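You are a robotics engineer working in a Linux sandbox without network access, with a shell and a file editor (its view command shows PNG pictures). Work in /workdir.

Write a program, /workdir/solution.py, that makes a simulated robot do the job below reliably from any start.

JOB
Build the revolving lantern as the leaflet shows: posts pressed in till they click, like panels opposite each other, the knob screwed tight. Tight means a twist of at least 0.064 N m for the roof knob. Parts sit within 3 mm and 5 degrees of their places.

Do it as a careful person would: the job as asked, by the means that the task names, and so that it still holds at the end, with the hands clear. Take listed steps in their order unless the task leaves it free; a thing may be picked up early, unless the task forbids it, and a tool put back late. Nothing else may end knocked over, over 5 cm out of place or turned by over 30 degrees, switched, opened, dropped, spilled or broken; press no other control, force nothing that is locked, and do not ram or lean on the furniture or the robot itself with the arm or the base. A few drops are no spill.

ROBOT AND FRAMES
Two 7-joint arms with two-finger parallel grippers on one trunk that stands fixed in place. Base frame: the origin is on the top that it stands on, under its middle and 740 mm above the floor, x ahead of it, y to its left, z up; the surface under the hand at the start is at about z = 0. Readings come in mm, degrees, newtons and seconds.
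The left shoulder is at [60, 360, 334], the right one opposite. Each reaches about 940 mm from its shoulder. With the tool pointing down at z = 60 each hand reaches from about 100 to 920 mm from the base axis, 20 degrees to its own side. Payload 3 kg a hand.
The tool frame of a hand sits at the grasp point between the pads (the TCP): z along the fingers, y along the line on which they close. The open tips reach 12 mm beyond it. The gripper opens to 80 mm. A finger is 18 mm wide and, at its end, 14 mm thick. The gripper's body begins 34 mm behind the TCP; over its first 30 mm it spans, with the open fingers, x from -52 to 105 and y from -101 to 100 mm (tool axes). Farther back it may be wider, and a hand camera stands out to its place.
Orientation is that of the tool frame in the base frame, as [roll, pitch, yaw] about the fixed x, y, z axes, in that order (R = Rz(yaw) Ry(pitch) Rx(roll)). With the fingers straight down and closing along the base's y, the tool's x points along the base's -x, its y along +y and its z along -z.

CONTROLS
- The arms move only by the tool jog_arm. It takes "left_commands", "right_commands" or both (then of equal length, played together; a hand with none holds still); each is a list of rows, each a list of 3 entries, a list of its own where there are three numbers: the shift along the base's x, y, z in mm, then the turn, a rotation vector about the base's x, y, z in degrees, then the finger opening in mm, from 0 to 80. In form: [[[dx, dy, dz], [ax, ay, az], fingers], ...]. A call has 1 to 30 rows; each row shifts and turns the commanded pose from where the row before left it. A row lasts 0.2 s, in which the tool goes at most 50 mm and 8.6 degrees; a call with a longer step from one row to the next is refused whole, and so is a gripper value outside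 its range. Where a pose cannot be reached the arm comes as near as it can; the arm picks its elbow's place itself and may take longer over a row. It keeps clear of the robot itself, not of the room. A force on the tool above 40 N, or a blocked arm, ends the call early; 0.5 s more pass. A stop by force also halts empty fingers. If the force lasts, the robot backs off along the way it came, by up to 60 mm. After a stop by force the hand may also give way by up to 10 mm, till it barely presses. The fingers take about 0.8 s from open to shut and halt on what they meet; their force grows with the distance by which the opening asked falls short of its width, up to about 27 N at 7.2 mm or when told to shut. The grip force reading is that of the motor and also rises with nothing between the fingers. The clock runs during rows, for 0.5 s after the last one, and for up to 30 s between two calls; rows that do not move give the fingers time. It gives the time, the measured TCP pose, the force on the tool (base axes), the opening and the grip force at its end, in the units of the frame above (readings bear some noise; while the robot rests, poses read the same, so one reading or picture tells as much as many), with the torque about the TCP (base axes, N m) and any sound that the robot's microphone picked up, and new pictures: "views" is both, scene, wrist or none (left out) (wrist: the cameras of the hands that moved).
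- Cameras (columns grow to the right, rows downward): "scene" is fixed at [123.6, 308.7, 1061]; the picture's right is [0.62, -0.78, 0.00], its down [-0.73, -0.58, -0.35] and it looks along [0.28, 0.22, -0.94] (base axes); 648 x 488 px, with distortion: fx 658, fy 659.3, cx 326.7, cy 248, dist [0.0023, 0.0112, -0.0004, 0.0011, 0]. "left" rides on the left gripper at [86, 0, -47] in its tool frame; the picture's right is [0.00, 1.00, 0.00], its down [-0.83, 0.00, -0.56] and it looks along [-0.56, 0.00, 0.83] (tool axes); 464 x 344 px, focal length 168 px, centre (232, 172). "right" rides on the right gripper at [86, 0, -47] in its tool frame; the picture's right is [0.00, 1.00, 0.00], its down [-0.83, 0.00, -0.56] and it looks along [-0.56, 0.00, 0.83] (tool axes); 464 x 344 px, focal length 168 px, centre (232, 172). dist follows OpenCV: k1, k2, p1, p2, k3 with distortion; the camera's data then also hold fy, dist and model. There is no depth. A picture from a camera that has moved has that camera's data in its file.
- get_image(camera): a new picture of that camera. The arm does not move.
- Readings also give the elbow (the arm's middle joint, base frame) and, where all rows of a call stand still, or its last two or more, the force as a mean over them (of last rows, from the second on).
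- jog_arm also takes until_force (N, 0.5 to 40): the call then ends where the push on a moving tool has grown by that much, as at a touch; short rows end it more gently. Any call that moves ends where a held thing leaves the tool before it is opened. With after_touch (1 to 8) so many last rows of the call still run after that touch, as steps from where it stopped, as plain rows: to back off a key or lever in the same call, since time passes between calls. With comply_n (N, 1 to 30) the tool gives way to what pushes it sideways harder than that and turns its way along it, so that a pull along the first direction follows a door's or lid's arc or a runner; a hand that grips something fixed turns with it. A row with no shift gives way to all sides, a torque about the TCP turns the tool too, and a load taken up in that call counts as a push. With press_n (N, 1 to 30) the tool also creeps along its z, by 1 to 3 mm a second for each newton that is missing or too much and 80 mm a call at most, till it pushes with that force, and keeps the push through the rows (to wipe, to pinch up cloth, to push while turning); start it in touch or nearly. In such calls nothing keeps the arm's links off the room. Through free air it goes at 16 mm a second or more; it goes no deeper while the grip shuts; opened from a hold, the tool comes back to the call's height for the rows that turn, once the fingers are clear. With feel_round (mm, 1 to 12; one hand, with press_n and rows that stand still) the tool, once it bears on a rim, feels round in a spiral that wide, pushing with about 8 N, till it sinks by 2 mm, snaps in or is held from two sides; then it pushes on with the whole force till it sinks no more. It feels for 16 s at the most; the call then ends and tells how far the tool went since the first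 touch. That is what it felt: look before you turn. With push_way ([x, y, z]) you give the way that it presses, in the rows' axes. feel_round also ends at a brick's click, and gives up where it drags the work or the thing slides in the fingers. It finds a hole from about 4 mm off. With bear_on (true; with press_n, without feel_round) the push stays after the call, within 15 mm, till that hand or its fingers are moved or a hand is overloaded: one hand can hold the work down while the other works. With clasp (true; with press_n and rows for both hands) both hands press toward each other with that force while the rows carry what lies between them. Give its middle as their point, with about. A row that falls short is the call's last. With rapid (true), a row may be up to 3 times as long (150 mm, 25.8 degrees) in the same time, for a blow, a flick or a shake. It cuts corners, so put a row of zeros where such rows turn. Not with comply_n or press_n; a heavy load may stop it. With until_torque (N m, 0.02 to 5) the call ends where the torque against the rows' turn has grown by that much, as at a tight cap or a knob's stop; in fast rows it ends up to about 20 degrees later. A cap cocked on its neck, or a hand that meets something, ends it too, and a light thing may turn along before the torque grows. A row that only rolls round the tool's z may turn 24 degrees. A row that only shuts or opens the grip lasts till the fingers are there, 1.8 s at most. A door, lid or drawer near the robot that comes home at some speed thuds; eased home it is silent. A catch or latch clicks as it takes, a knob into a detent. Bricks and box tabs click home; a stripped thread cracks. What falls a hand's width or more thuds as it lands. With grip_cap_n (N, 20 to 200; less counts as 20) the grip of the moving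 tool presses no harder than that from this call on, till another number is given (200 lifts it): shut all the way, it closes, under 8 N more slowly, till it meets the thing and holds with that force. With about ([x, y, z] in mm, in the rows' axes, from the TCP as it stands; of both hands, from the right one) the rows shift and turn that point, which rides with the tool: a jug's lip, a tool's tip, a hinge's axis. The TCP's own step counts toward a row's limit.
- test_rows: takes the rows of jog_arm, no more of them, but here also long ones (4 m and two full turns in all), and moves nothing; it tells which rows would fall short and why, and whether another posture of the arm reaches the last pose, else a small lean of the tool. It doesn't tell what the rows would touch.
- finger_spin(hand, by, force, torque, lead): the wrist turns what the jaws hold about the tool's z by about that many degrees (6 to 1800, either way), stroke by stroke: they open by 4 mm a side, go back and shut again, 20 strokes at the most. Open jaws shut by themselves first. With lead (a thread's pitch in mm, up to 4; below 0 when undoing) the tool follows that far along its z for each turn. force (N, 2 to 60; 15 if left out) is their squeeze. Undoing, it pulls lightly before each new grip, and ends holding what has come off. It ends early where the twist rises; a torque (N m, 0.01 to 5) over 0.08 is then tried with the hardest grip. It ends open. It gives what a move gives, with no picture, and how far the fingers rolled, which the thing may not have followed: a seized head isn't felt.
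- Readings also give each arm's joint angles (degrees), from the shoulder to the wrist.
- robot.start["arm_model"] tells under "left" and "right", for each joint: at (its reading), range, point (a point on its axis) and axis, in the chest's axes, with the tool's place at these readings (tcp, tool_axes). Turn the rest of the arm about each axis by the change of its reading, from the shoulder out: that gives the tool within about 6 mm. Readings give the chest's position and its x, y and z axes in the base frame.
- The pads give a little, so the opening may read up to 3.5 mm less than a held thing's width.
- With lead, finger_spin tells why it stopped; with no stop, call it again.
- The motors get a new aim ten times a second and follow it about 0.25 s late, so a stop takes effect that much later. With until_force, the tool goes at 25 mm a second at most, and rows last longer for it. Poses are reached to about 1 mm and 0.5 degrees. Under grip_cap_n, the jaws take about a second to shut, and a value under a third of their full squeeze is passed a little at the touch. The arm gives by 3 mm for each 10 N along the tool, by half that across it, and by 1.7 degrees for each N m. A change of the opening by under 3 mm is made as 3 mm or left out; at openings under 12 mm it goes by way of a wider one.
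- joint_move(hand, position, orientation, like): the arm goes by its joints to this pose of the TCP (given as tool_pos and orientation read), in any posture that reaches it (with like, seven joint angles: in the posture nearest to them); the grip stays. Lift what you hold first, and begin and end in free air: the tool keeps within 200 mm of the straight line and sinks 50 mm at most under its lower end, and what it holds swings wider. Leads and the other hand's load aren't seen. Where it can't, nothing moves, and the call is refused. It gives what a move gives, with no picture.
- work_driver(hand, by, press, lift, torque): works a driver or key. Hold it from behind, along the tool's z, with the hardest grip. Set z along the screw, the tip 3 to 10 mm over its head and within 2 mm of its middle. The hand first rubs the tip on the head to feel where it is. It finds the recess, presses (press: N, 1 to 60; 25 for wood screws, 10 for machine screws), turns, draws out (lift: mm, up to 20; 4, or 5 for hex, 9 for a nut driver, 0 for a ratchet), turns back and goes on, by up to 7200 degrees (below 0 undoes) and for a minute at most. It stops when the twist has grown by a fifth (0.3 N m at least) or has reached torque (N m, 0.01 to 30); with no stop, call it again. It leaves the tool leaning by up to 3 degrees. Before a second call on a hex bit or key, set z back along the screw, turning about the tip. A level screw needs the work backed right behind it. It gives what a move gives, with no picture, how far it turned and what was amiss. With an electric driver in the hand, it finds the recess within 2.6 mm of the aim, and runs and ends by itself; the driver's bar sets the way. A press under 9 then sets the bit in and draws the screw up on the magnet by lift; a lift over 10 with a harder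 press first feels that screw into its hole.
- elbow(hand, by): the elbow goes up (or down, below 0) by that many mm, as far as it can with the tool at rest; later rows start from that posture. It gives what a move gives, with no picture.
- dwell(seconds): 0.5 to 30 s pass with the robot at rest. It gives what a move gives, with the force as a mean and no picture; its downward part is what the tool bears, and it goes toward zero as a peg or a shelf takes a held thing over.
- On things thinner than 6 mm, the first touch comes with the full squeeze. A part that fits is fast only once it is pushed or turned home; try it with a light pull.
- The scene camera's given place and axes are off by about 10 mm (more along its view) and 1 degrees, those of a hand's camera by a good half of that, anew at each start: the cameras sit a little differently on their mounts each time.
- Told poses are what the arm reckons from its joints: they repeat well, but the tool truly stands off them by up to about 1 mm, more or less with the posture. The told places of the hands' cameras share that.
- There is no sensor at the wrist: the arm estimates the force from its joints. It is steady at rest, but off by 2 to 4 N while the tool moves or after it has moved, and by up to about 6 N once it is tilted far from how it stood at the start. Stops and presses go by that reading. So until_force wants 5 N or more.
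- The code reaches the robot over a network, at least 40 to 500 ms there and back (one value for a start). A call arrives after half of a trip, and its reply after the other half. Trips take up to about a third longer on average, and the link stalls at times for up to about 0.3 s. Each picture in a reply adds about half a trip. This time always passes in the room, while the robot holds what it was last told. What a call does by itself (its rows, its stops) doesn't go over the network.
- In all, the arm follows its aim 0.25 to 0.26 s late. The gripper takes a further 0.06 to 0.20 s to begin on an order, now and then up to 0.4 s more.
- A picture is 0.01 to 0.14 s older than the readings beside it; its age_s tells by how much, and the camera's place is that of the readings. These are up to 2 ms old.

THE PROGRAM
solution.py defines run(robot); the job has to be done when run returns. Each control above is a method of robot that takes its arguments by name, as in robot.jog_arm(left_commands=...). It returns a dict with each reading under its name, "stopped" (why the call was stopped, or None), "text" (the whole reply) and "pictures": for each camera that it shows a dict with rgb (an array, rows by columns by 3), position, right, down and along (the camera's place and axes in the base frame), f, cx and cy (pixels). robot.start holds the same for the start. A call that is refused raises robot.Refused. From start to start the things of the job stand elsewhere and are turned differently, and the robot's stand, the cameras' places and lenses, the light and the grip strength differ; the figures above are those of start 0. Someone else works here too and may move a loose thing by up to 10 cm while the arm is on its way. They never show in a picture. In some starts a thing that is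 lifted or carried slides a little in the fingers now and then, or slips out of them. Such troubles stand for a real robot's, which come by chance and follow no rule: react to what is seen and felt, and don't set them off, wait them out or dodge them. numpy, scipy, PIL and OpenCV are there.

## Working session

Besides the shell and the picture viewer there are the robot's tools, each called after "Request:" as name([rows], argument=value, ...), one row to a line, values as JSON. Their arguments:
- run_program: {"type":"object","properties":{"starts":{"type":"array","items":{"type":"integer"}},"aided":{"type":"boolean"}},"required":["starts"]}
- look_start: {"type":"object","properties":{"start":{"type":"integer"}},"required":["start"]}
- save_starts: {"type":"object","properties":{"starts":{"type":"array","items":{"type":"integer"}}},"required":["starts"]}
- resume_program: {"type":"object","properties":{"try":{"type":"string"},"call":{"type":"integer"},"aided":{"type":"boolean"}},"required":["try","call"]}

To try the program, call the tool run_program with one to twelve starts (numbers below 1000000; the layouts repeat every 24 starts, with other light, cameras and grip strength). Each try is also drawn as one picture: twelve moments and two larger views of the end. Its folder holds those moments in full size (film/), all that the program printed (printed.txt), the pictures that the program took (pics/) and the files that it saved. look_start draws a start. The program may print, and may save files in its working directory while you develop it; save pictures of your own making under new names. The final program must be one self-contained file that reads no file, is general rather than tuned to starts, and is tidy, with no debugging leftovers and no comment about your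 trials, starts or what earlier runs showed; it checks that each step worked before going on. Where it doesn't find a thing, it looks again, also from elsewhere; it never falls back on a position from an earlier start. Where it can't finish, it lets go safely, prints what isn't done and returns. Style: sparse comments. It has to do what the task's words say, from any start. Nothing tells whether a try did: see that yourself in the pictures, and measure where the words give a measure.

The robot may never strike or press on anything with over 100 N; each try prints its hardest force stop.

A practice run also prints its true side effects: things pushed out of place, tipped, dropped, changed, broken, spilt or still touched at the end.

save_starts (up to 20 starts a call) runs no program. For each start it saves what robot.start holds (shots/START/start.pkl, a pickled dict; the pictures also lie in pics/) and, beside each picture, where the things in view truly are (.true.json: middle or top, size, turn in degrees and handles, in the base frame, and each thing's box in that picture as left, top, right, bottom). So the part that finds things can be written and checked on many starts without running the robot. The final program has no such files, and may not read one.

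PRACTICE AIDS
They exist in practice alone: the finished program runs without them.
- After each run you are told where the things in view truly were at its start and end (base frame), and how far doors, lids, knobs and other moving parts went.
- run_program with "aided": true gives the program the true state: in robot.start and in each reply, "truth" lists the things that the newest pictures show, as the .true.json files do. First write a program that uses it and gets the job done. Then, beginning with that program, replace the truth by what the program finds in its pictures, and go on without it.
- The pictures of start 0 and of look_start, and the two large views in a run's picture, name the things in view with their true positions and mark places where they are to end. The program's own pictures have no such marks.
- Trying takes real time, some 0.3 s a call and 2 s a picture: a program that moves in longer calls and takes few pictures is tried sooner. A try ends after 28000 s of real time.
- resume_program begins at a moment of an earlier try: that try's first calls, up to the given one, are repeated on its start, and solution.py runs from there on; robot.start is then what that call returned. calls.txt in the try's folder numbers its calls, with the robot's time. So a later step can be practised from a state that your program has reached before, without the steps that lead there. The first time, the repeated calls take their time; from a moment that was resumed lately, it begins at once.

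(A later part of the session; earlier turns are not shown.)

```bash
cd /workdir && cat src/g_handle.py
```

```text
# ---------------------------------------------------------------- handling

class Load:
    """A thing in the fingers, with its frame in the tool's."""

    def __init__(self, arm, thing, held, slant):
        self.arm, self.thing, self.gap = arm, thing, arm.gap
        self.held = self.origin = held
        self.source, self.slant, self.slid, self.fast = thing.frame, slant, 0.0, False
        width = GRIPS[thing.grip][1]
        self.least = arm.opening + 1.3 if thing.grip == "drum" else max(1.2, min(self.gap - 2.5, 0.7 * self.gap, width - 4))

    @property
    def frame(self):
        return self.arm.tool @ self.held


# Grasp points in the part's frame (the surest first), its width there, the opening to come with, the hand's tilts,
# and the yaws at which the part looks alike.
ROUND, SQUARE = np.arange(0, 360, 10), np.arange(0, 360, 90)
GRIPS = {"lamp": ([(0, 0, 22.5), (0, 0, 22.5)], 36, 52, (0, -12, 12, -18, -25, -34, -42, -47, 24), ROUND),
         "spindle": ([(0, 0, 76), (0, 0, 102.5)], 6, 26, (0, -12, 12, -24, -34, -44), ROUND),
         "drum": ([(0, 0, 39)], 56, 76, (0, -12, 12), ROUND),
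         "post": ([(0, 0, 108), (0, 0, 114)], 18, 36, (0, -10, 10, -20, -35), SQUARE),
         "panel": ([(0, 0, 91), (0, 0, 101), (0, 0, 115)], 3, 18, (0, -10, 10, -20), (0, 180)),
         "frame": ([(0, 54, 12.3)], 28, 48, (0, -10, 10, -20, -32), SQUARE),
         "roof": ([(0, 0, 56.7)], 22, 42, (0, -10, 10, -20), SQUARE),
         "knob": ([(0, 0, 14.5)], 26, 44, (0,), ROUND),
         "tip": ([(0, 0, 71)], 4, 22, (0, -10, 10), ROUND)}


def tip_depth(tilt):
    return 12 * np.cos(np.radians(tilt)) + 9 * abs(np.sin(np.radians(tilt)))


def grasps(thing):
    """Tool poses in the part's frame, each with its price."""
    kind = thing.grip
    points, _, _, tilts, _ = GRIPS[kind]
    yaws = {"frame": (0, 180), "roof": (0, 15, -15, 30, -30)}.get(kind, (0,))
    for (rank, point), tilt, yaw in itertools.product(enumerate(points), tilts, yaws):
        shift = np.zeros(3)
        if kind in ("lamp", "frame", "roof", "tip") or (kind == "spindle" and rank):
            shift[[0, 2]] = -(10 - 9 * rank if kind == "lamp" else 6) * np.sin(np.radians(tilt)), tip_depth(tilt) - 12
        yield pose(point + turn((0, 0, yaw)) @ shift, downward(yaw, tilt)), 3 * rank ** 2 + abs(tilt) / 12 + abs(wrap(yaw, 180)) / 30
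    if thing.fallen and kind in RODS:
        lean = lean_of(thing.frame)
        for z, tilt in itertools.product((112, 100) if kind == "post" else (74, 64), (45, 50, 35, 20, 0, -20)):
            aside = max(least_height(tilt - lean) - apply(thing.frame, (0, 0, z))[2], 0)
            if aside < 11.5:
                yield pose((-aside, 0, z), downward(0, tilt)), abs(tilt) / 12 + aside / 4


def shut_to(thing, held):
    """The opening to ask for; the drum's wall and the spindle's tip are only eased in."""
    if thing.grip == "drum":
        return 44 if abs(held[1, 2]) > 0.5 else 51
    return 3 if thing.grip == "tip" else 0


def knee(tool):
    """How far a hand has to go straight up to be clear of what it has gripped."""
    return 42 if tool[2, 3] > 70 else 18


def raised(tool, rise, slant):
    """The pose `rise` further up a way that starts between the fingers and then leans by `slant`."""
    between = UP - tool[2, 1] * tool[:3, 1]
    aside = min(rise, knee(tool)) * (between / max(between[2], 0.3) - UP) * (1, 1, 0)
    return moved(tool, rise * UP + aside + np.interp(rise, (knee(tool), 108), (0, 90)) * slant)


class Handler:
    def __init__(self, robot):
        self.robot = robot
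        self.arms = [Arm(robot, hand) for hand in HANDS]
        self.things, self.base, self.active, self.load = [], None, None, None
        self.clutter = np.zeros(GRID.shape[:2], np.float32)
        self.shunned, self.hindered, self.doubts, self.caution = [], [], [], 0.0
        self.body = (robot_shape([arm.shoulder for arm in self.arms]), np.eye(4))

    def note(self, *words, **data):
        pass

    def space(self, *without):
        return Space(height_map([(t.shape, t.frame) for t in self.things if t not in without]), self.clutter)

    def around(self, position, *without, radius=260):
        return [self.body] + [(t.shape, t.frame) for t in self.things
                              if t not in without and np.linalg.norm(t.place[:2] - position[:2]) < radius]

    def polar(self, arm, bearing, radius, z, tilt=0.0):
        return pose(arm.shoulder * (1, 1, 0) + turn((0, 0, bearing)) @ (radius, 0, z), downward(bearing, tilt))

    def travel(self, arm, goal, height=260.0, look=False):
        route = self.way(arm, goal, height)
        if route is None:
            height = max(height, 300) + 60
            arm.go(moved(arm.tool, max(height - arm.tool[2, 3], 1) * UP))
            self.note("JOINT MOVE", arm.refusal, arm=arm)
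            arm.swing(moved(goal, max(height - goal[2, 3], 0) * UP))
        else:
            arm.go(*route[:-1])
        self.check_load()
        if arm.reading["stopped"]:
            self.note("BUMP", arm=arm)
            self.caution += 40
            raise Blocked("the %s hand met something on its way" % arm.hand)
        arm.raise_elbow()
        self.settle(arm, goal, look)

    def way(self, arm, goal, height, start=(), onward=()):
        """A route through `start` to the goal that clears all things and that the arm can follow, also `onward`."""
        here, load = start[-1] if start else arm.tool, self.load
        space = self.space(*[load.thing] if load else [])
        carried = load.thing.points(load.held) if load and load.arm is arm else NOTHING
        inward, ahead = unit((arm.shoulder - here[:3, 3]) * (1, 1, 0)), np.array([1.0, 0, 0])
        routes, height = [], height + self.caution
        for detour, side, reach, least in ((0, ahead, 2000, 230), (0, ahead, 520, 230), (90, ahead, 2000, 230), (130, inward, 2000, 230),
                                           (180, ahead, 2000, 230), (200, inward, 2000, 0), (200, unit(inward + ahead), 2000, 0)):
            lead = [here, moved(here, detour * side)]
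            rise = max(space.headroom(lead, arm.opening, carried), min(height, least)) - here[2, 3]
            lead = [moved(tool, max(rise, 0) * UP) for tool in lead]
            z = max(height, space.headroom(arm.arc(lead[1], goal, height, reach), arm.opening, carried))
            route = lead * (detour > 0) + arm.arc(lead[1], goal, z, reach) + [goal]
            routes.append((z + 25 * (reach < 2000) + 2 * detour, route))
        for _, route in sorted(routes, key=lambda entry: entry[0]):
            if arm.reaches(list(start) + route + list(onward)):
                return route
        return None

    def settle(self, arm, goal, look=False, **options):
        for _ in range(3):
            arm.go(goal, step=35, rest=1, look=look, **options)
            self.check_load()
            if apart(arm.tool, goal) < 3 and not arm.reading["stopped"]:
                return
            if arm.reading["stopped"]:
                break
        self.note("short", arm=arm)
        raise Blocked("the %s hand could not get to %s" % (arm.hand, goal[:3, 3].round()))

    def park(self, arm):
        self.unwind(arm)
        self.travel(arm, self.polar(arm, 150 if arm.hand == "left" else -100, 480, 360, -30), 360)
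        self.unwind(arm, 75 if arm.hand == "left" else 20)

    def unwind(self, arm, twist=75):
        """Brings an elbow that has swung out back over its shoulder."""
        self.note("posture", arm.hand, arm.swivel(), arm.joints.round(), arm.solve([arm.tool])[0][0].round())
        if (arm.swivel() > 85 or abs(arm.joints[2]) > twist) and not self.load:
            arm.go(moved(arm.tool, max(380 - arm.tool[2, 3], 1) * UP))
            bearing, radius = arm.bearing(arm.tool[:3, 3])
            if arm.tool[2, 3] > 300:
                with contextlib.suppress(Blocked):
                    arm.swing(self.polar(arm, bearing, np.clip(radius, 440, 560), 380, -10))
            self.note("UNWOUND", arm.hand, arm.swivel(), arm.joints.round(), arm=arm)

    def use(self, arm):
        if self.active not in (None, arm):
            self.park(self.active)
        self.active = arm
        self.unwind(arm)

    def rate(self, arm, tools, gap, space, top, carried=None):
        """The prices of coming down to the tool poses from the height `top`, a row for each way, and the ways' slants."""
        tools = np.array(tools)
        own, cost = arm.strain(tools), np.full(len(tools), 80.0)
        if (own < 20).any():
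            cost[own < 20] = space.cost(arm, tools[own < 20], gap)
        bearing, radius = self.arms[0].bearing(tools[:, :3, 3])
        prices, slants = np.full((4, len(tools)), 99.0), np.zeros((4, len(tools), 3))
        for row, side in enumerate((None, 0, 65, -65)):
            which = np.flatnonzero((cost < 50) & (side is None or (radius < 290) & (carried is not None)))
            if not len(which):
                break
            if row:
                angle = np.radians(bearing + side)
                slants[row] = 0.9 * np.column_stack([np.cos(angle), np.sin(angle), 0 * angle])
            rises = (18, 45, 75, 108, 200) if row else (45, 100, 200)
            way = np.array([raised(tools[k], np.clip(top - tools[k, 2, 3], 0, rise), slants[row, k])
                            for rise in rises for k in which])
            strain = np.maximum(own[which], arm.strain(way).reshape(len(rises), -1).max(0))
            passing = space.cost(arm, way, gap, carried).reshape(len(rises), -1).max(0) + 0.8 if row else 0
            prices[row, which] = strain + 60 * (strain >= 20) + np.maximum(cost[which], passing) + 0.8 * (row > 0)
        return prices, slants

    def pick(self, options, test):
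        """What `test` gives for the cheapest option (price, arm, tool, slant, ...) that passes it."""
        def mark(arm, tool, slant):
            return np.concatenate([[arm.shoulder[1]], 1.6 * tool[:3, :3].ravel(), tool[:3, 3] / 60, slant])

        options = [option for option in options if option[0] < 56]
        marks = np.reshape([mark(*option[1:4]) for option in options], (-1, 16))
        prices = np.array([option[0] for option in options])
        for entry in self.shunned:
            prices += 15 * np.exp(-0.5 * ((marks - mark(*entry)) ** 2).sum(1))
        for _ in range(min(len(options), 90)):
            k = prices.argmin()
            result = test(*options[k][1:])
            self.note("==" if result else "  no", options[k][1].hand, float(options[k][0]), "tilt %.0f yaw %.0f" % (180 - lean_of(options[k][2]), yaw_of(options[k][2])),
                      options[k][3][:2], "" if result else options[k][1].refusal[22:])
            if result:
                return result
            prices += 3 * np.exp(-((marks - marks[k]) ** 2).sum(1))
            prices[k] = np.inf
        return None

    def refit(self, thing, views, shift=3.0, reaches=(6, 4, 2, 2), frame=None):
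        """The share of the thing's edges that the views show near where it was, and its frame there."""
        frame = thing.frame if frame is None else frame
        x, share, layout = refine(thing.kind, frame, views, self.around(frame[:3, 3], thing), shift, reaches)
        self.note("refit", thing.kind, x, share, entries=layout(x))
        return share, layout(x)[0][3]

    def refit_leaning(self, thing, views):
        """Like refit, for the spindle or the drum in its place, which may have tipped to the wall of the lamp's hole."""
        upright = self.base.frame @ thing.seat
        others = self.around(thing.place, thing, *[t for t in self.things if t.kind == "spindle"])

        def layout(x):
            frame = swayed(upright, x, (0, 0, 29 - thing.seat[2, 3]))
            return [(view, view.camera, thing.shape, frame, others) for view in views]

        starts = [np.zeros(6)] + [np.append(np.zeros(3), turn((0, 0, yaw)) @ (3.5, 0, 0)) for yaw in range(0, 360, 30)]
        x, share, _ = max((fit(layout, (0.5, 0.5, 0.5, 3, 3, 0.1), (3, 2, 2), start) for start in starts), key=lambda entry: entry[1])
        self.note("leaning", thing.kind, x, share, entries=layout(x))
        return share, layout(x)[0][3]

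    def refit_lantern(self, views, shift=2.0, reaches=(5, 3, 2, 2)):
        held = [self.load.thing] if self.load else []
        parts = [self.base] + [t for t in self.things if t.seat is not None and t not in held
                               and t.kind in ("post", "panel", "frame", "roof")]
        others = self.around(self.base.place, *parts, *held) + [(t.shape, self.load.frame) for t in held]
        hiders = [others + [(t.shape, t.frame) for t in parts if t is not part] for part in parts]
        start = moved(self.base.frame, -self.base.place[2] * UP)

        def layout(x):
            frame = swayed(start, x)
            return [(view, view.camera, part.shape, frame if part is self.base else frame @ part.seat, hider)
                    for view in views for part, hider in zip(parts, hiders)]

        x, share, _ = fit(layout, (shift, shift, 0.3, 0.05, 0.05, shift), reaches)
        self.note("lantern", x, share, entries=layout(x))
        return share, swayed(start, x)

    def place_lantern(self, frame):
        self.base.frame = flat(*frame[:3, 3], yaw_of(frame))
        for part in self.things:
            if part.seat is not None:
                part.frame = self.base.frame @ part.seat

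    def refit_held(self, load, view):
        """Measures how the thing lies in the fingers, where it may have slid."""
        thing, panel = load.thing, load.thing.kind == "panel"
        others = self.around(view.tool[:3, 3], thing)
        spin = 2.0 if thing.kind == "roof" else 0.4
        swing = 0.3 if thing.kind in SLIM else 0.8
        down = -view.tool[2, :3] * (1, 0, 1)

        def attempt(slide, pitch, give):
            origin = nudge([*(slide * down), 0, pitch, 0]) @ load.origin
            spread = (0.2, 0.3, give, swing, 0.2, spin) if panel else (0.7 * give, 0.3, 0.7 * give, swing, give, spin)
            x, share, level = fit(lambda x: [(view, view.camera, thing.shape, view.tool @ nudge(x) @ origin, others)],
                                  spread, (4, 3, 2, 2))
            held = nudge(x) @ origin
            if panel:
                level = 0.012 * support(held, 1) + share
            return share + level, share, held

        def support(held, end):
            return np.interp(view.project(apply(view.tool @ held, ends[end]))[1], *supports[end])

        if panel:
            ends, supports = panel_ends(view, load.origin)
        worth, share, held = attempt(0, 0, 1)
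        slides = (0,) if thing.kind == "spindle" else (0, 3, 6, 10, 14, 18, -4)
        pitches = (0,) if panel or thing.kind == "spindle" and down[0] < -0.5 else (0, -5, 5)
        best = max((attempt(slide, pitch, 2) for slide in slides for pitch in pitches), key=lambda entry: entry[0])
        self.note("held", thing.kind, share, worth, best[0], entries=[(view, view.camera, thing.shape, view.tool @ held, others)])
        if best[0] > worth + 0.17 and best[1] > FAIR[thing.kind] - 0.12:
            _, share, held = best
            self.note("SLID", (held @ inverse(load.origin))[:3, 3], turn_of(held @ inverse(load.origin)))
            load.origin, load.slid = held, load.slid + max((held - load.origin)[:3, 3] @ down, 0)
        if panel:
            pitch = max(np.arange(-9, 9, 0.2), key=lambda p: support(nudge([0, 0, 0, 0, p, 0]) @ held, 0) - 0.5 * abs(p))
            held = nudge([0, 0, 0, 0, np.sign(pitch) * max(abs(pitch) - 0.3, 0), 0]) @ held
            self.note("  pitch", pitch)
        if share > FAIR[thing.kind] - 0.15:
            load.held = held
        self.check(load)

    def plan(self, thing, seats):
        """Ways to take the thing, each with the ways to bring it to one of the frames `seats`."""
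        _, width, opening, _, alike = GRIPS[thing.grip]
        space, plans = self.space(thing), []
        for arm, (grasp, price) in itertools.product(self.arms, grasps(thing)):
            holds = [flat(yaw=yaw) @ grasp for yaw in alike]
            top = 170 + grasp[2, 3]
            tools = thing.frame @ np.array(holds)
            if (tools[:, 2, 2] > -0.5).all():
                continue
            take, slants = self.rate(arm, tools, opening, space, top, thing.points(inverse(grasp)))
            roll = np.abs(tools[:, 2, 1])
            take += 12 * (1 - roll / roll.max()) if thing.grip == "tip" else 25 * roll * thing.fallen
            if take.min() > 56:
                continue
            give = self.rate(arm, [seat @ hold for seat in seats for hold in holds], width + 12, space, top)[0][0]
            goals = [seats[j // len(holds)] @ holds[j % len(holds)] for j in np.argsort(give)[:6] if give[j] < 56]
            price += give.min() + 0.2 * (arm is not self.active) + 15 * self.hindered.count((arm, thing))
            plans += [(price + take[row, i], arm, tools[i], slants[row, i], top, goals)
                      for row, i in np.argwhere(take < 56)]
        return plans

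    def feasible(self, arm, grasp, slant, top, goals):
        """Asks the robot whether it reaches all the way down to the grasp and on to one of the goals."""
        self.use(arm)
        way = [raised(grasp, rise, slant) for rise in (max(top - grasp[2, 3], 130), 108, 55, knee(grasp))]
        there = self.way(arm, way[0], 200, onward=way[1:] + [grasp] + way[::-1])
        for goal in goals if there else []:
            if self.way(arm, goal, top, there):
                return arm, grasp, slant, top, goal
        return None

    def choose(self, thing, seats, most=56):
        return self.pick([plan for plan in self.plan(thing, seats) if plan[0] < most], self.feasible)

    def seize(self, arm, thing, grasp, slant, top, opening=None):
        """Comes down on the thing with some looks at it and grips it."""
        arm.opening = float(opening or GRIPS[thing.grip][2])
        views, planned, hold = [], thing.frame, inverse(thing.frame) @ grasp
        above = raised(grasp, max(top - grasp[2, 3], 130), slant)
        try:
            for side in (70, -70) * (thing.kind in SLIM and not thing.fallen):
                aside = moved(above, side * above[:3, 1])
                if not views and arm.strain([aside])[0] < 10 and self.way(arm, aside, 200):
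                    self.travel(arm, aside, 200, look=True)
                    views.append(arm.view())
            self.travel(arm, above, 200)
        except Blocked:
            self.shunned += [(arm, grasp, slant)] * 3
            raise
        arm.make_way([raised(grasp, rise, slant) for rise in (108, 80, 55, knee(grasp), 0)])
        try:
            for rise, reaches in ((108, (8, 5, 3, 2)), (55, (5, 3, 2, 2))):
                self.settle(arm, raised(thing.frame @ hold, rise, slant), look=True, **({"until_force": 12} if rise < 100 else {}))
                views.append(arm.view())
                share, frame = self.refit(thing, views, reaches=reaches) if thing.seat is None else self.refit_leaning(thing, views)
                if share < FAIR[thing.kind] - 0.15 or apart(frame, planned) > 12:
                    raise Lost(thing, "is not where it was")
                thing.frame = frame
            grasp = thing.frame @ hold
            grasp = moved(grasp, max(2.2 - hand_points([grasp], arm.opening)[0, :, 2].min(), 0) * UP)
            arm.go(raised(grasp, knee(grasp), slant), grasp, step=9, rest=1, until_force=9)
            self.note("down", (inverse(grasp) @ arm.tool)[:3, 3], arm=arm)
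            if apart(arm.tool, grasp) > 4.5:
                raise Blocked("the %s hand was stopped over the %s" % (arm.hand, thing.kind))
        except Failed as trouble:
            if isinstance(trouble, Blocked):
                self.shunned.append((arm, grasp, slant))
            self.withdraw(arm, thing.frame @ hold, slant)
            raise Lost(thing, "could not be reached: %s" % trouble)
        held = inverse(arm.tool) @ thing.frame
        arm.grip(shut_to(thing, held))
        self.note("shut", arm=arm)
        held[1, 3] -= apply(held, hold[:3, 3])[1]
        self.load = Load(arm, thing, held, slant)
        return self.load

    def withdraw(self, arm, grasp, slant):
        rises = [rise for rise in (knee(grasp), 108, 170) if rise > arm.tool[2, 3] - grasp[2, 3]]
        arm.go(arm.tool, *[raised(grasp, rise, slant) for rise in rises], step=30)

    def take(self, arm, thing, grasp, slant, top, opening=None):
        """Grips the thing and lifts the hand to the height `top`."""
        load, grasp = self.seize(arm, thing, grasp, slant, top, opening), arm.tool
        try:
            self.check_load()
            if thing.kind in SLIM and not thing.fallen and lean_of(thing.frame) > 1.5:
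                load.source = flat(*thing.place, yaw_of(thing.frame))
                grasp = load.source @ inverse(load.held)
                arm.go(grasp, step=3, swing=1.5, rest=1)
            arm.go(raised(grasp, knee(grasp), slant), raised(grasp, knee(grasp) + 8, slant), step=7, look=bool(thing.holder))
            self.check_load()
            if thing.holder and self.holder_hangs(load):
                self.set_down(load)
                raise Lost(thing, "is stuck in its holder")
            arm.go(raised(grasp, 108, slant), raised(grasp, max(top - grasp[2, 3], 109), slant), step=30)
            self.check_load()
        except Lost:
            arm.opening = float(opening or GRIPS[thing.grip][2])
            self.withdraw(arm, grasp, slant)
            raise
        return load

    def holder_hangs(self, load):
        holder, view = load.thing.holder, load.arm.view()
        others = [(load.thing.shape, load.frame)] + self.around(holder.place, holder, load.thing)
        stays, hangs = (refine_group([(holder.shape, np.eye(4))], frame, [view], others, (5, 5, 2, 3, 3, 3), reaches=(9, 6, 3, 2))[0]
                        for frame in (holder.frame, load.frame @ inverse(load.source) @ holder.frame))
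        self.note("holder", stays, hangs)
        return hangs > max(stays + 0.1, 0.6)

    def check_load(self):
        load = self.load
        if load and load.arm.gap < load.least:
            self.load = None
            self.note("LOST", load.thing.kind, arm=load.arm)
            load.thing.frame = flat(*load.frame[:2, 3])
            raise Lost(load.thing, "is not in the fingers")

    def release(self, rise=60.0):
        load, self.load = self.load, None
        arm, load.thing.frame = load.arm, load.frame
        arm.grip(load.gap + (10 if load.thing.kind == "panel" else 14))
        arm.go(moved(arm.tool, rise * UP), step=15, look=True)

    def put_back(self, load):
        """Sets the held thing down where it was taken from."""
        arm, goal = load.arm, load.source @ inverse(load.held)
        arm.go(moved(arm.tool, max(250 - arm.tool[2, 3], 1) * UP), step=15)
        self.travel(arm, raised(goal, 130, load.slant), max(goal[2, 3] + 170, 250))
        arm.go(raised(goal, 108, load.slant), raised(goal, knee(goal), load.slant), step=8, until_force=7)
        self.set_down(load)
        self.withdraw(arm, goal, load.slant)

    def set_down(self, load):
        load.arm.go(moved(load.source @ inverse(load.held), -UP), step=8, until_force=7)
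        self.load, load.thing.frame = None, load.source
        load.arm.grip(load.gap + 14)

    def back_off(self):
        """Sets down what is held, in its old place if that can be done, and lifts the hand clear."""
        arm = self.active
        try:
            if self.load:
                self.put_back(self.load)
        except Failed:
            if self.load:
                arm.go(moved(arm.tool, (15 - arm.tool[2, 3]) * UP), step=8, until_force=6)
                self.release()
        arm.go(moved(arm.tool, max(240 - arm.tool[2, 3], 1) * UP), step=25, until_force=15)
```

```bash
cd /workdir && cat src/d_arm.py src/e_space.py src/g_right.py
```

```text
# ---------------------------------------------------------------- arms

MOUNT = np.array([86.0, 0.0, -47.0])
MOUNT_AXES = turn((0, -34.24, 0)) @ turn((0, 0, 90))
HAND_CORNERS = np.array([(x, y, z) for z in (-42, -85) for x, y in
                         ((110, 0), (-54, 0), (22, 102), (22, -102), (-22, 102), (-22, -102))])


class Failed(Exception):
    pass


class Setback(Failed):
    """Something went wrong that another try may mend."""


class Blocked(Setback):
    pass


class Lost(Setback):
    def __init__(self, thing, how):
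        super().__init__("the %s %s" % (thing.kind, how))
        self.thing = thing


class Arm:
    def __init__(self, robot, hand):
        self.robot, self.hand, self.reading = robot, hand, robot.start
        model = robot.start["arm_model"][hand]
        self.axes = unit(model["axis"])
        self.points = np.array(model["point"]) + robot.start["chest position"]
        self.rest = np.array(model["at"])
        self.limits = np.array(model["range"])
        axes = Rotation.from_matrix(np.transpose(model["tool_axes"])).as_matrix()
        self.rest_tool = pose(np.add(model["tcp"], robot.start["chest position"]), axes)
        self.shoulder = self.points[0]
        self.sense = np.sign(self.axes[0, 2])
        self.opening = 80.0
        self.refusal = None
        self.lens = np.zeros(6)

    @property
    def tool(self):
        angles = self.reading[self.hand + "_orientation"]
        return pose(self.reading[self.hand + "_tool_pos"], Rotation.from_euler("xyz", angles, degrees=True).as_matrix())

    @property
    def gap(self):
        return self.reading[self.hand + "_finger_gap"]

    @property
    def force(self):
        return np.array(self.reading[self.hand + "_wrist_force"])

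    @property
    def joints(self):
        return np.array(self.reading[self.hand + "_joint angles"])

    @property
    def heard(self):
        return any(word in line for line in self.reading["text"].split("\n") if line.startswith("heard")
                   for word in ("snap", "click"))

    def chain(self, joints):
        """Tool poses and each joint's axis and point, for many sets of joint angles."""
        frames = np.tile(np.eye(4), (len(joints), 1, 1))
        axes, points = [], []
        for axis, point, angle in zip(self.axes, self.points, np.radians(joints - self.rest).T):
            axes.append(frames[:, :3, :3] @ axis)
            points.append(frames[:, :3, :3] @ point + frames[:, :3, 3])
            link = np.tile(np.eye(4), (len(joints), 1, 1))
            link[:, :3, :3] = Rotation.from_rotvec(angle[:, None] * axis).as_matrix()
            link[:, :3, 3] = point - link[:, :3, :3] @ point
            frames = frames @ link
        return frames @ self.rest_tool, np.stack(axes, 1), np.stack(points, 1)

    def bearing(self, position):
        offset = np.asarray(position)[..., :2] - self.shoulder[:2]
        return np.degrees(np.arctan2(offset[..., 1], offset[..., 0])), np.linalg.norm(offset, axis=-1)

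    def solve(self, tools):
        """Elbow-up joint angles for many tool poses, and how far each falls short."""
        tools = np.asarray(tools)
        heading = self.bearing(tools[:, :3, 3] - 200 * tools[:, :3, 2])[0]
        yaw = np.degrees(np.arctan2(-tools[:, 0, 1], tools[:, 1, 1]))
        joints = np.tile([0.0, 15.0, 0.0, 115.0, 0.0, 50.0, 0.0], (len(tools), 1))
        joints[:, 0] = self.sense * heading
        joints[:, 6] = wrap(self.sense * (heading - yaw) + 45) - 45
        for _ in range(30):
            reached, axes, points = self.chain(joints)
            twist = Rotation.from_matrix(tools[:, :3, :3] @ reached[:, :3, :3].transpose(0, 2, 1)).as_rotvec()
            error = np.hstack([(tools - reached)[:, :3, 3], 300 * twist])
            slopes = np.concatenate([np.cross(axes, reached[:, None, :3, 3] - points), 300 * axes], 2)
            slopes[:, 2] = 0
            step = np.linalg.solve(slopes @ slopes.transpose(0, 2, 1) + 150 * np.eye(7), slopes @ error[..., None])[..., 0]
            joints += np.degrees(step) / np.maximum(1, np.abs(step).max(1, keepdims=True) / 0.3)
            joints[:, 3] = np.clip(joints[:, 3], 30, 200)
        return joints, np.linalg.norm(error, axis=1)

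    def strain(self, tools):
        """Zero for an easy pose; grows near the arm's limits and the robot's body, and is 20 or more beyond them."""
        tools = np.asarray(tools)
        joints, short = self.solve(tools)
        low = (np.array([-140, -180, -1, 50, -80, -10, -145]) - joints) / np.array([15, 20, 1, 16, 50, 18, 43])
        high = (joints - np.array([140, 75, 1, 159, 80, 150, 55])) / np.array([15, 20, 1, 12, 50, 18, 43])
        high[:, 3] = np.minimum(high[:, 3], 1.24)
        over = np.maximum(np.maximum(low, high), 0)
        wrist = tools[:, :3, 3] - 210 * tools[:, :3, 2]
        corners = HAND_CORNERS @ tools[:, :3, :3].transpose(0, 2, 1) + tools[:, None, :3, 3]
        near = [(350 - np.linalg.norm(wrist - self.shoulder, axis=1)) / 72,
                (np.where(corners[..., 2] < 160, 106, 85) - self.bearing(corners)[1]).max(1) / 18]
        column = self.shoulder[:2] * (1, -1)
        near.append((210 - np.linalg.norm(wrist[:, :2] - column, axis=1)) / 26)
        near.append((130 - np.linalg.norm(corners[..., :2] - column, axis=2).min(1)) / 20)
        near.append((85 - np.linalg.norm(corners[..., :2], axis=2).min(1)) / 30)
        near.append((170 - np.linalg.norm(wrist[:, :2], axis=1)) / 40)
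        over = np.column_stack([over, np.maximum(np.transpose(near), 0)])
        beyond = (over[:, :-4] > 1.25).any(1) | (over > 2.2).any(1)
        return (over ** 2).sum(1) * 2.5 + 20 * beyond + np.minimum(short / 2, 50) * (short > 2)

    def rows(self, tools, start=None, step=45.0, swing=8.0):
        rows, last = [], self.tool if start is None else start
        for tool in tools:
            shift, twist, count = stride(last, tool, step, swing)
            rows += [[shift.tolist(), twist.tolist(), float(self.opening)]] * count
            last = tool
        return rows

    def rest_rows(self, count):
        return [[[0.0] * 3, [0.0] * 3, float(self.opening)]] * count

    def roll_rows(self, angle, lead=0.0):
        count, axis = int(abs(angle) // 23) + 1, self.tool[:3, 2]
        return [[(axis * lead * angle / 360 / count).tolist(), (axis * angle / count).tolist(), float(self.opening)]] * count

    def call(self, name, **arguments):
        self.reading = getattr(self.robot, name)(**arguments)
        return self.reading

    def jog(self, rows, look=False, **options):
        """Plays the rows; true if all of them ran without a stop."""
        for first in range(0, len(rows), 30):
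            if look and first + 30 >= len(rows):
                options["views"] = "wrist"
            self.call("jog_arm", **{self.hand + "_commands": rows[first:first + 30]}, **options)
            if self.reading["stopped"] or "out of reach" in self.reading["text"]:
                return False
        return True

    def go(self, *tools, step=45.0, swing=8.0, rest=0, look=False, **options):
        return self.jog(self.rows(tools, None, step, swing) + self.rest_rows(rest + look), look, **options)

    def grip(self, opening, **options):
        self.opening = float(np.clip(opening, 0, 80))
        return self.jog(self.rest_rows(2), **options)

    def view(self):
        picture = self.reading.get("pictures", {}).get(self.hand)
        if picture is None:
            picture = self.robot.get_image(camera=self.hand)["pictures"][self.hand]
        view = View(picture, self.hand, self.tool, self.gap)
        view.told = pose(apply(self.tool, MOUNT), view.told[:3, :3])
        view.camera = view.told @ nudge(self.lens)
        return view

    def arc(self, start, goal, height, reach):
        """Poses from over the start to over the goal: round the shoulder, within `reach` and without winding the wrist up."""
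        (a0, r0), (a1, r1) = self.bearing(start[:3, 3]), self.bearing(goal[:3, 3])
        yaws, leans = [], []
        for tool, angle in ((start, a0), (goal, a1)):
            yaw = np.degrees(np.arctan2(-tool[0, 1], tool[1, 1]))
            yaws.append(angle - self.sense * (wrap(self.sense * (angle - yaw) + 45) - 45))
            leans.append(turn_of(downward(yaw).T @ tool[:3, :3]))
        z0, z1 = max(start[2, 3], height), max(goal[2, 3], height)
        count = int(max(1, np.ceil(abs(a1 - a0) / 20), np.ceil(abs(yaws[1] - yaws[0]) / 40)))
        tools = []
        for t in np.linspace(0, 1, count + 1):
            angle, radius = np.radians(a0 + t * (a1 - a0)), r0 + t * (r1 - r0)
            radius += (np.clip(radius, 380, reach) - radius) * min(1, 2.5 * min(t, 1 - t)) * min(1, abs(a1 - a0) / 40)
            x, y = self.shoulder[:2] + radius * np.array([np.cos(angle), np.sin(angle)])
            axes = downward(yaws[0] + t * (yaws[1] - yaws[0])) @ turn(leans[0] + t * (leans[1] - leans[0]))
            tools.append(pose((x, y, z0 + t * (z1 - z0)), axes))
        return tools

    def reaches(self, tools):
        try:
            reply = self.robot.test_rows(**{self.hand + "_commands": self.rows(tools, None, 2000, 170)})
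        except self.robot.Refused:
            return False
        self.refusal = reply["text"][:200]
        return "every row is in reach" in reply["text"]

    def swing(self, tool):
        angles = Rotation.from_matrix(tool[:3, :3]).as_euler("xyz", degrees=True)
        try:
            self.call("joint_move", hand=self.hand, position=tool[:3, 3].tolist(), orientation=angles.tolist(),
                      like=self.solve([tool])[0][0].tolist())
        except self.robot.Refused:
            raise Blocked("the %s hand has no way to %s" % (self.hand, tool[:3, 3].round()))

    def elbows(self):
        """Where the elbow is, and where it would be in the plain posture."""
        return self.chain(np.vstack([self.joints, self.solve([self.tool])[0]]))[2][:, 3]

    def swivel(self):
        return float(np.linalg.norm(np.subtract(*self.elbows())))

    def make_way(self, tools):
        """Shifts the elbow until the poses can be reached."""
        for by in (-25.0, -35.0, 60.0):
            if self.reaches(tools):
                return
            with contextlib.suppress(self.robot.Refused):
                self.call("elbow", hand=self.hand, by=by)

    def raise_elbow(self):
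        now, plain = self.elbows()
        if np.linalg.norm(plain - now) > 70 and plain[2] > now[2] + 3:
            self.call("elbow", hand=self.hand, by=float(plain[2] - now[2]))


# ---------------------------------------------------------------- free space

CELL = 4.0
NOTHING = np.zeros((0, 3))
GRID = np.stack(np.meshgrid(np.arange(-120, 800, CELL), np.arange(-480, 1000, CELL), indexing="ij"), -1)


def lift(points, z):
    return np.concatenate([points, np.full(points.shape[:-1] + (1,), float(z))], -1)


def cells(points):
    index = np.round((points[..., :2] - GRID[0, 0]) / CELL).astype(int)
    return np.clip(index[..., 0], 0, GRID.shape[0] - 1), np.clip(index[..., 1], 0, GRID.shape[1] - 1)


def disc(radius):
    size = 2 * int(round(radius / CELL)) + 1
    return cv2.getStructuringElement(cv2.MORPH_ELLIPSE, (size, size))


def box_points(low, high, pitch=7.0):
    axes = [np.linspace(a, b, int(np.ceil((b - a) / pitch)) + 1) for a, b in zip(low, high)]
    points = np.stack(np.meshgrid(*axes), -1).reshape(-1, 3)
    return points[(np.isclose(points, low) | np.isclose(points, high)).any(1)]


HAND_BODY = np.vstack([box_points((-23, -103, -100), (23, 103, -33), 9), box_points((-54, -18, -88), (-24, 18, -40)),
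                       box_points((72, -15, -88), (111, 15, -44)), box_points((24, -5, -100), (76, 5, -70), 10),
                       box_points((-30, -104, -160), (30, -40, -104), 15),
                       [turn((0, 0, yaw)) @ (min(30 - z / 7, 52), 0, z) for yaw in range(0, 360, 15) for z in range(-220, -100, 13)]])


def finger_points(gap):
    one = np.vstack([box_points((-9, gap / 2, -12), (9, gap / 2 + 16, 12)),
                     box_points((-10, gap / 2 + 8, -33), (10, gap / 2 + 27, -24))])
    return np.vstack([one, one * (1, -1, 1)])


def hand_points(tools, gap, carried=NOTHING):
    tools = np.asarray(tools)
    return np.vstack([HAND_BODY, finger_points(gap), carried]) @ tools[:, :3, :3].transpose(0, 2, 1) + tools[:, None, :3, 3]


def least_height(tilt):
    """How low the tool can go over the table at that tilt."""
    z = hand_points([pose(rotation=downward(0, tilt))], 0)[0, :, 2]
    return max(5 - z[:len(HAND_BODY)].min(), 2 - z.min())


def height_map(things):
    heights = np.zeros(GRID.shape[:2], np.float32)
    for shape, frame in things:
        (i0, i1), (j0, j1) = cells(frame[:3, 3] + np.array([[-150], [150]]))
        local = apply(inverse(frame), lift(GRID[i0:i1, j0:j1], 0))
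        for normals, offsets in shape.solids:
            rate = normals @ frame[2, :3]
            room = offsets + 0.5 * CELL * np.sqrt(np.maximum(1 - rate ** 2, 0)) - local @ normals.T
            cross = room / np.where(np.abs(rate) < 1e-6, 1e-6, rate)
            top = np.where(rate > -1e-6, cross, 1e4).min(-1)
            foot = np.where(rate > -1e-6, -1e4, cross).max(-1)
            heights[i0:i1, j0:j1] = np.maximum(heights[i0:i1, j0:j1], np.where(top > foot, top, 0))
    return heights


class Space:
    """Tells how near a hand comes to what stands on the table."""

    MARGINS = ((0, 60.0), (4, 5.0), (8, 1.5), (16, 0.6), (28, 0.25))

    def __init__(self, heights, clutter):
        self.levels = [cv2.dilate(heights, disc(margin)) for margin, _ in self.MARGINS]
        self.clutter = [cv2.dilate(clutter, disc(margin)) for margin in (0, 16)]

    def headroom(self, route, gap, carried):
        """The height to which the route has to be raised to pass over everything."""
        tools = route[:1]
        for a, b in zip(route, route[1:]):
            shift, twist, count = stride(a, b, 20, 10)
            tools += [swayed(a, k * np.append(shift, twist)) for k in range(1, count + 1)]
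        world = hand_points(tools, gap, carried)
        short = (np.maximum(self.levels[3], self.clutter[1])[cells(world)] + 14 - world[..., 2]).max(1)
        return np.where(short > 0, np.array(tools)[:, 2, 3] + short, 0).max()

    def cost(self, arm, tools, gap, carried=NOTHING):
        world = hand_points(tools, gap, carried)
        wrist = arm.chain(arm.solve(tools)[0])[2][:, 5]
        ball = 68 * unit(box_points((-1, -1, -1), (1, 1, 0), 0.4))
        world = np.concatenate([wrist[:, None] + ball, world], 1)
        body = np.arange(world.shape[1]) < len(ball) + len(HAND_BODY)
        where, z = cells(world), world[..., 2]
        cost = sum(np.minimum((z < heights[where]).sum(1) / 4.0, 1.0) * price for heights, price in zip(self.clutter, (20, 4)))
        for (margin, price), heights in zip(self.MARGINS, self.levels):
            cost += price * (z < heights[where] + np.where(body, min(2 + margin / 2, 7), -4)).any(1)
        return cost + 60 * (z.min(1) < -1.5)



# ---------------------------------------------------------------- things that lie on their side or their head

FACINGS = np.arange(0, 360, 15)


def turning_ways(thing):
    """The hand's yaw from the thing's heading, its tilts for taking and for setting down, the grip's place along
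    the thing, and a price. Equal tilts only carry the thing elsewhere."""
    lean = lean_of(thing.frame)
    if not thing.fallen:
        return [(yaw, tilt, tilt, 0, 0) for yaw in FACINGS for tilt in (-24, -36, -46, -50)]
    if thing.kind in RODS:
        return [(yaw, tilt, tilt + sign * 5 * round((lean - 90) / 5), along, abs(along) / 15)
                for yaw, sign in ((0, 1), (180, -1)) for tilt in (0, -24, 20, -40) for along in (0, 15, -25, 40)]
    wanted = 78 if lean > 104 or thing.kind == "drum" else 62
    tips = [(first, second, 0, 0.3 * abs(second - first - wanted))
            for first in (-34, -40, -46) for second in (22, 29, 36) if abs(second - first - wanted) < 8]
    ways = [(yaw, *tip) for yaw in (FACINGS if lean > 135 else [0]) for tip in tips]
    ways += [(180, second, first, 0, price) for first, second, _, price in tips]
    for yaw, tilt in itertools.product(FACINGS, (0, -24, -36, -46, -50)):
        crosswise = abs(wrap(yaw, 180)) > 29 and lean < 135
        ways.append((yaw, tilt, tilt, 5 * (crosswise and thing.kind == "knob"),
                     (abs(wrap(yaw, 90)) / 6 + 2 * crosswise) * (lean < 135) + 2 * (tilt < -46)))
    return ways


class Righter(Finder):
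    def clearance(self, *without):
        """For each cell of the table, the distance to the nearest thing or edge."""
        heights = height_map([(t.shape, t.frame) for t in self.things if t not in without])
        free = (np.maximum(heights, self.clutter) < 4) & self.table & (GRID[..., 0] > 70)
        for arm in self.arms:
            free &= arm.bearing(GRID)[1] > 100
        return cv2.distanceTransform(free.astype(np.uint8), cv2.DIST_L2, 5) * CELL

    def open_spots(self, free):
        radii = np.array([arm.bearing(GRID)[1] for arm in self.arms])
        worth, spots = np.minimum(free, 140) - 0.3 * np.maximum(np.abs(radii - 480) - 90, 0).min(0) - 0.5 * np.maximum(280 - radii[0], 0), []
        while len(spots) < 8 and worth.max() > 40:
            spots.append(GRID.reshape(-1, 2)[worth.argmax()])
            worth[np.linalg.norm(GRID - spots[-1], axis=2) < 70] = 0
        return np.reshape(spots, (-1, 2))

    def turnings(self, thing, toll):
        """Plans to take a fallen thing and set it down in the open: turned towards upright, or, for
        the price `toll`, only carried to where it can be turned next."""
        space, free = self.space(thing), self.clearance(thing)
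        spots, ways, slim = self.open_spots(free), turning_ways(thing), thing.kind in RODS
        middle, points = apply(thing.frame, (0, 0, MIDDLE[thing.kind])), thing.points(thing.frame)
        heading, inverted = np.degrees(np.arctan2(thing.frame[1, 2], thing.frame[0, 2])), lean_of(thing.frame) > 135
        forward = np.array([turn((0, 0, facing))[:2, 0] for facing in FACINGS])
        opening = min(GRIPS[thing.kind][2] + 8, 80)

        @functools.cache
        def prices(arm, tilt, ahead=0.0):
            z = max(least_height(tilt), 30 * (thing.kind == "drum"))
            tools = [pose((*spot + ahead * way, z), downward(facing, tilt)) for spot in spots for facing, way in zip(FACINGS, forward)]
            return self.rate(arm, tools, opening, space, 190)[0][0].reshape(len(spots), -1)

        grasps = []
        for yaw, first, _, along, _ in ways:
            axes = downward(heading + yaw, first)
            centre = middle + along * thing.frame[:3, 2] + turn((0, 0, heading + yaw)) @ (0.7 * max(-42 - first, 0), 0, 0)
            centre += min(((points - centre) @ axes[:, 2]).min() + 30, 0) * axes[:, 2] * (not slim)
            grasps.append(pose((*centre[:2], max(centre[2], least_height(first))), axes))
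        room = free[cells(spots[:, None, None] + forward[:, None] * np.linspace(-70, 70, 7)[:, None] * slim)].min(2)
        onward = np.min([prices(arm, -44, 40.0 * slim) for arm in self.arms], 0) + 99 * (room < 25) if len(spots) else None
        plans = []
        for arm in self.arms if len(spots) else []:
            take, slants = self.rate(arm, grasps, opening, space, 190, NOTHING)
            for k in np.flatnonzero(take.min(0) < 40):
                (yaw, first, second, _, price), local = ways[k], apply(inverse(grasps[k]), np.vstack([middle, points]))
                if np.abs(local[:, 1]).max() > 33:
                    continue
                carried = slim or first == second
                give = prices(arm, second) + 0.02 * np.maximum(110 - free[cells(spots)], 0)[:, None]
                if carried and inverted:
                    give = give + onward.min(1, keepdims=True)
                elif carried or inverted:
                    give = give + np.roll(onward, yaw // 15 if carried else 12 * (first > second), 1)
                low = 0.5 - (local @ downward(0, second)[2]).min()
                goals = []
                for i, j in zip(*np.unravel_index(np.argsort(give, None)[:4], give.shape)):
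                    axes = downward(FACINGS[j], second)
                    goals.append(pose((*spots[i] - (axes @ local[0])[:2], max(low, least_height(second))), axes))
                price += toll * carried + give.min() + 0.5 * max(least_height(second) - low, 0)
                plans += [(take[row, k] + price, arm, grasps[k], slants[row, k], 190, goals) for row in range(len(take))]
        return plans

    def prepare(self, thing, seats):
        """A plan to fit the thing, which is first stood up or carried into the open if need be. A post or
        the spindle may be fitted from lying, with a tilted hand."""
        toll = 16
        for _ in range(7):
            movable = thing.kind in FALLEN or thing.kind in RODS and thing.fallen
            direct = thing.kind not in FALLEN or not thing.fallen
            plan = direct and self.choose(thing, seats, 22 if movable and (thing.fallen or thing.kind == "knob") else 56)
            if plan:
                return plan
            plan = movable and self.pick(self.turnings(thing, toll), self.feasible)
            if not plan:
                break
            arm, grasp, slant, top, goal = plan
            toll = 16 if abs(lean_of(goal) - lean_of(grasp)) > 3 else toll + 10
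            width = 2 * np.abs(thing.points(inverse(grasp) @ thing.frame)[:, 1]).max()
            self.note("== stand", 180 - lean_of(goal), goal[:3, 3], width)
            self.take(arm, thing, grasp, slant, top, min(width + 19, 80))
            self.travel(arm, moved(goal, 25 * UP), top)
            arm.go(moved(goal, -UP), step=6, until_force=6)
            self.note("set", arm=arm)
            self.release()
            self.find(thing)
        plan = (thing.kind not in FALLEN or not thing.fallen) and self.choose(thing, seats)
        if not plan:
            self.park(self.active)
            raise Setback("there is no way to bring the %s to its place" % thing.kind)
        return plan
```

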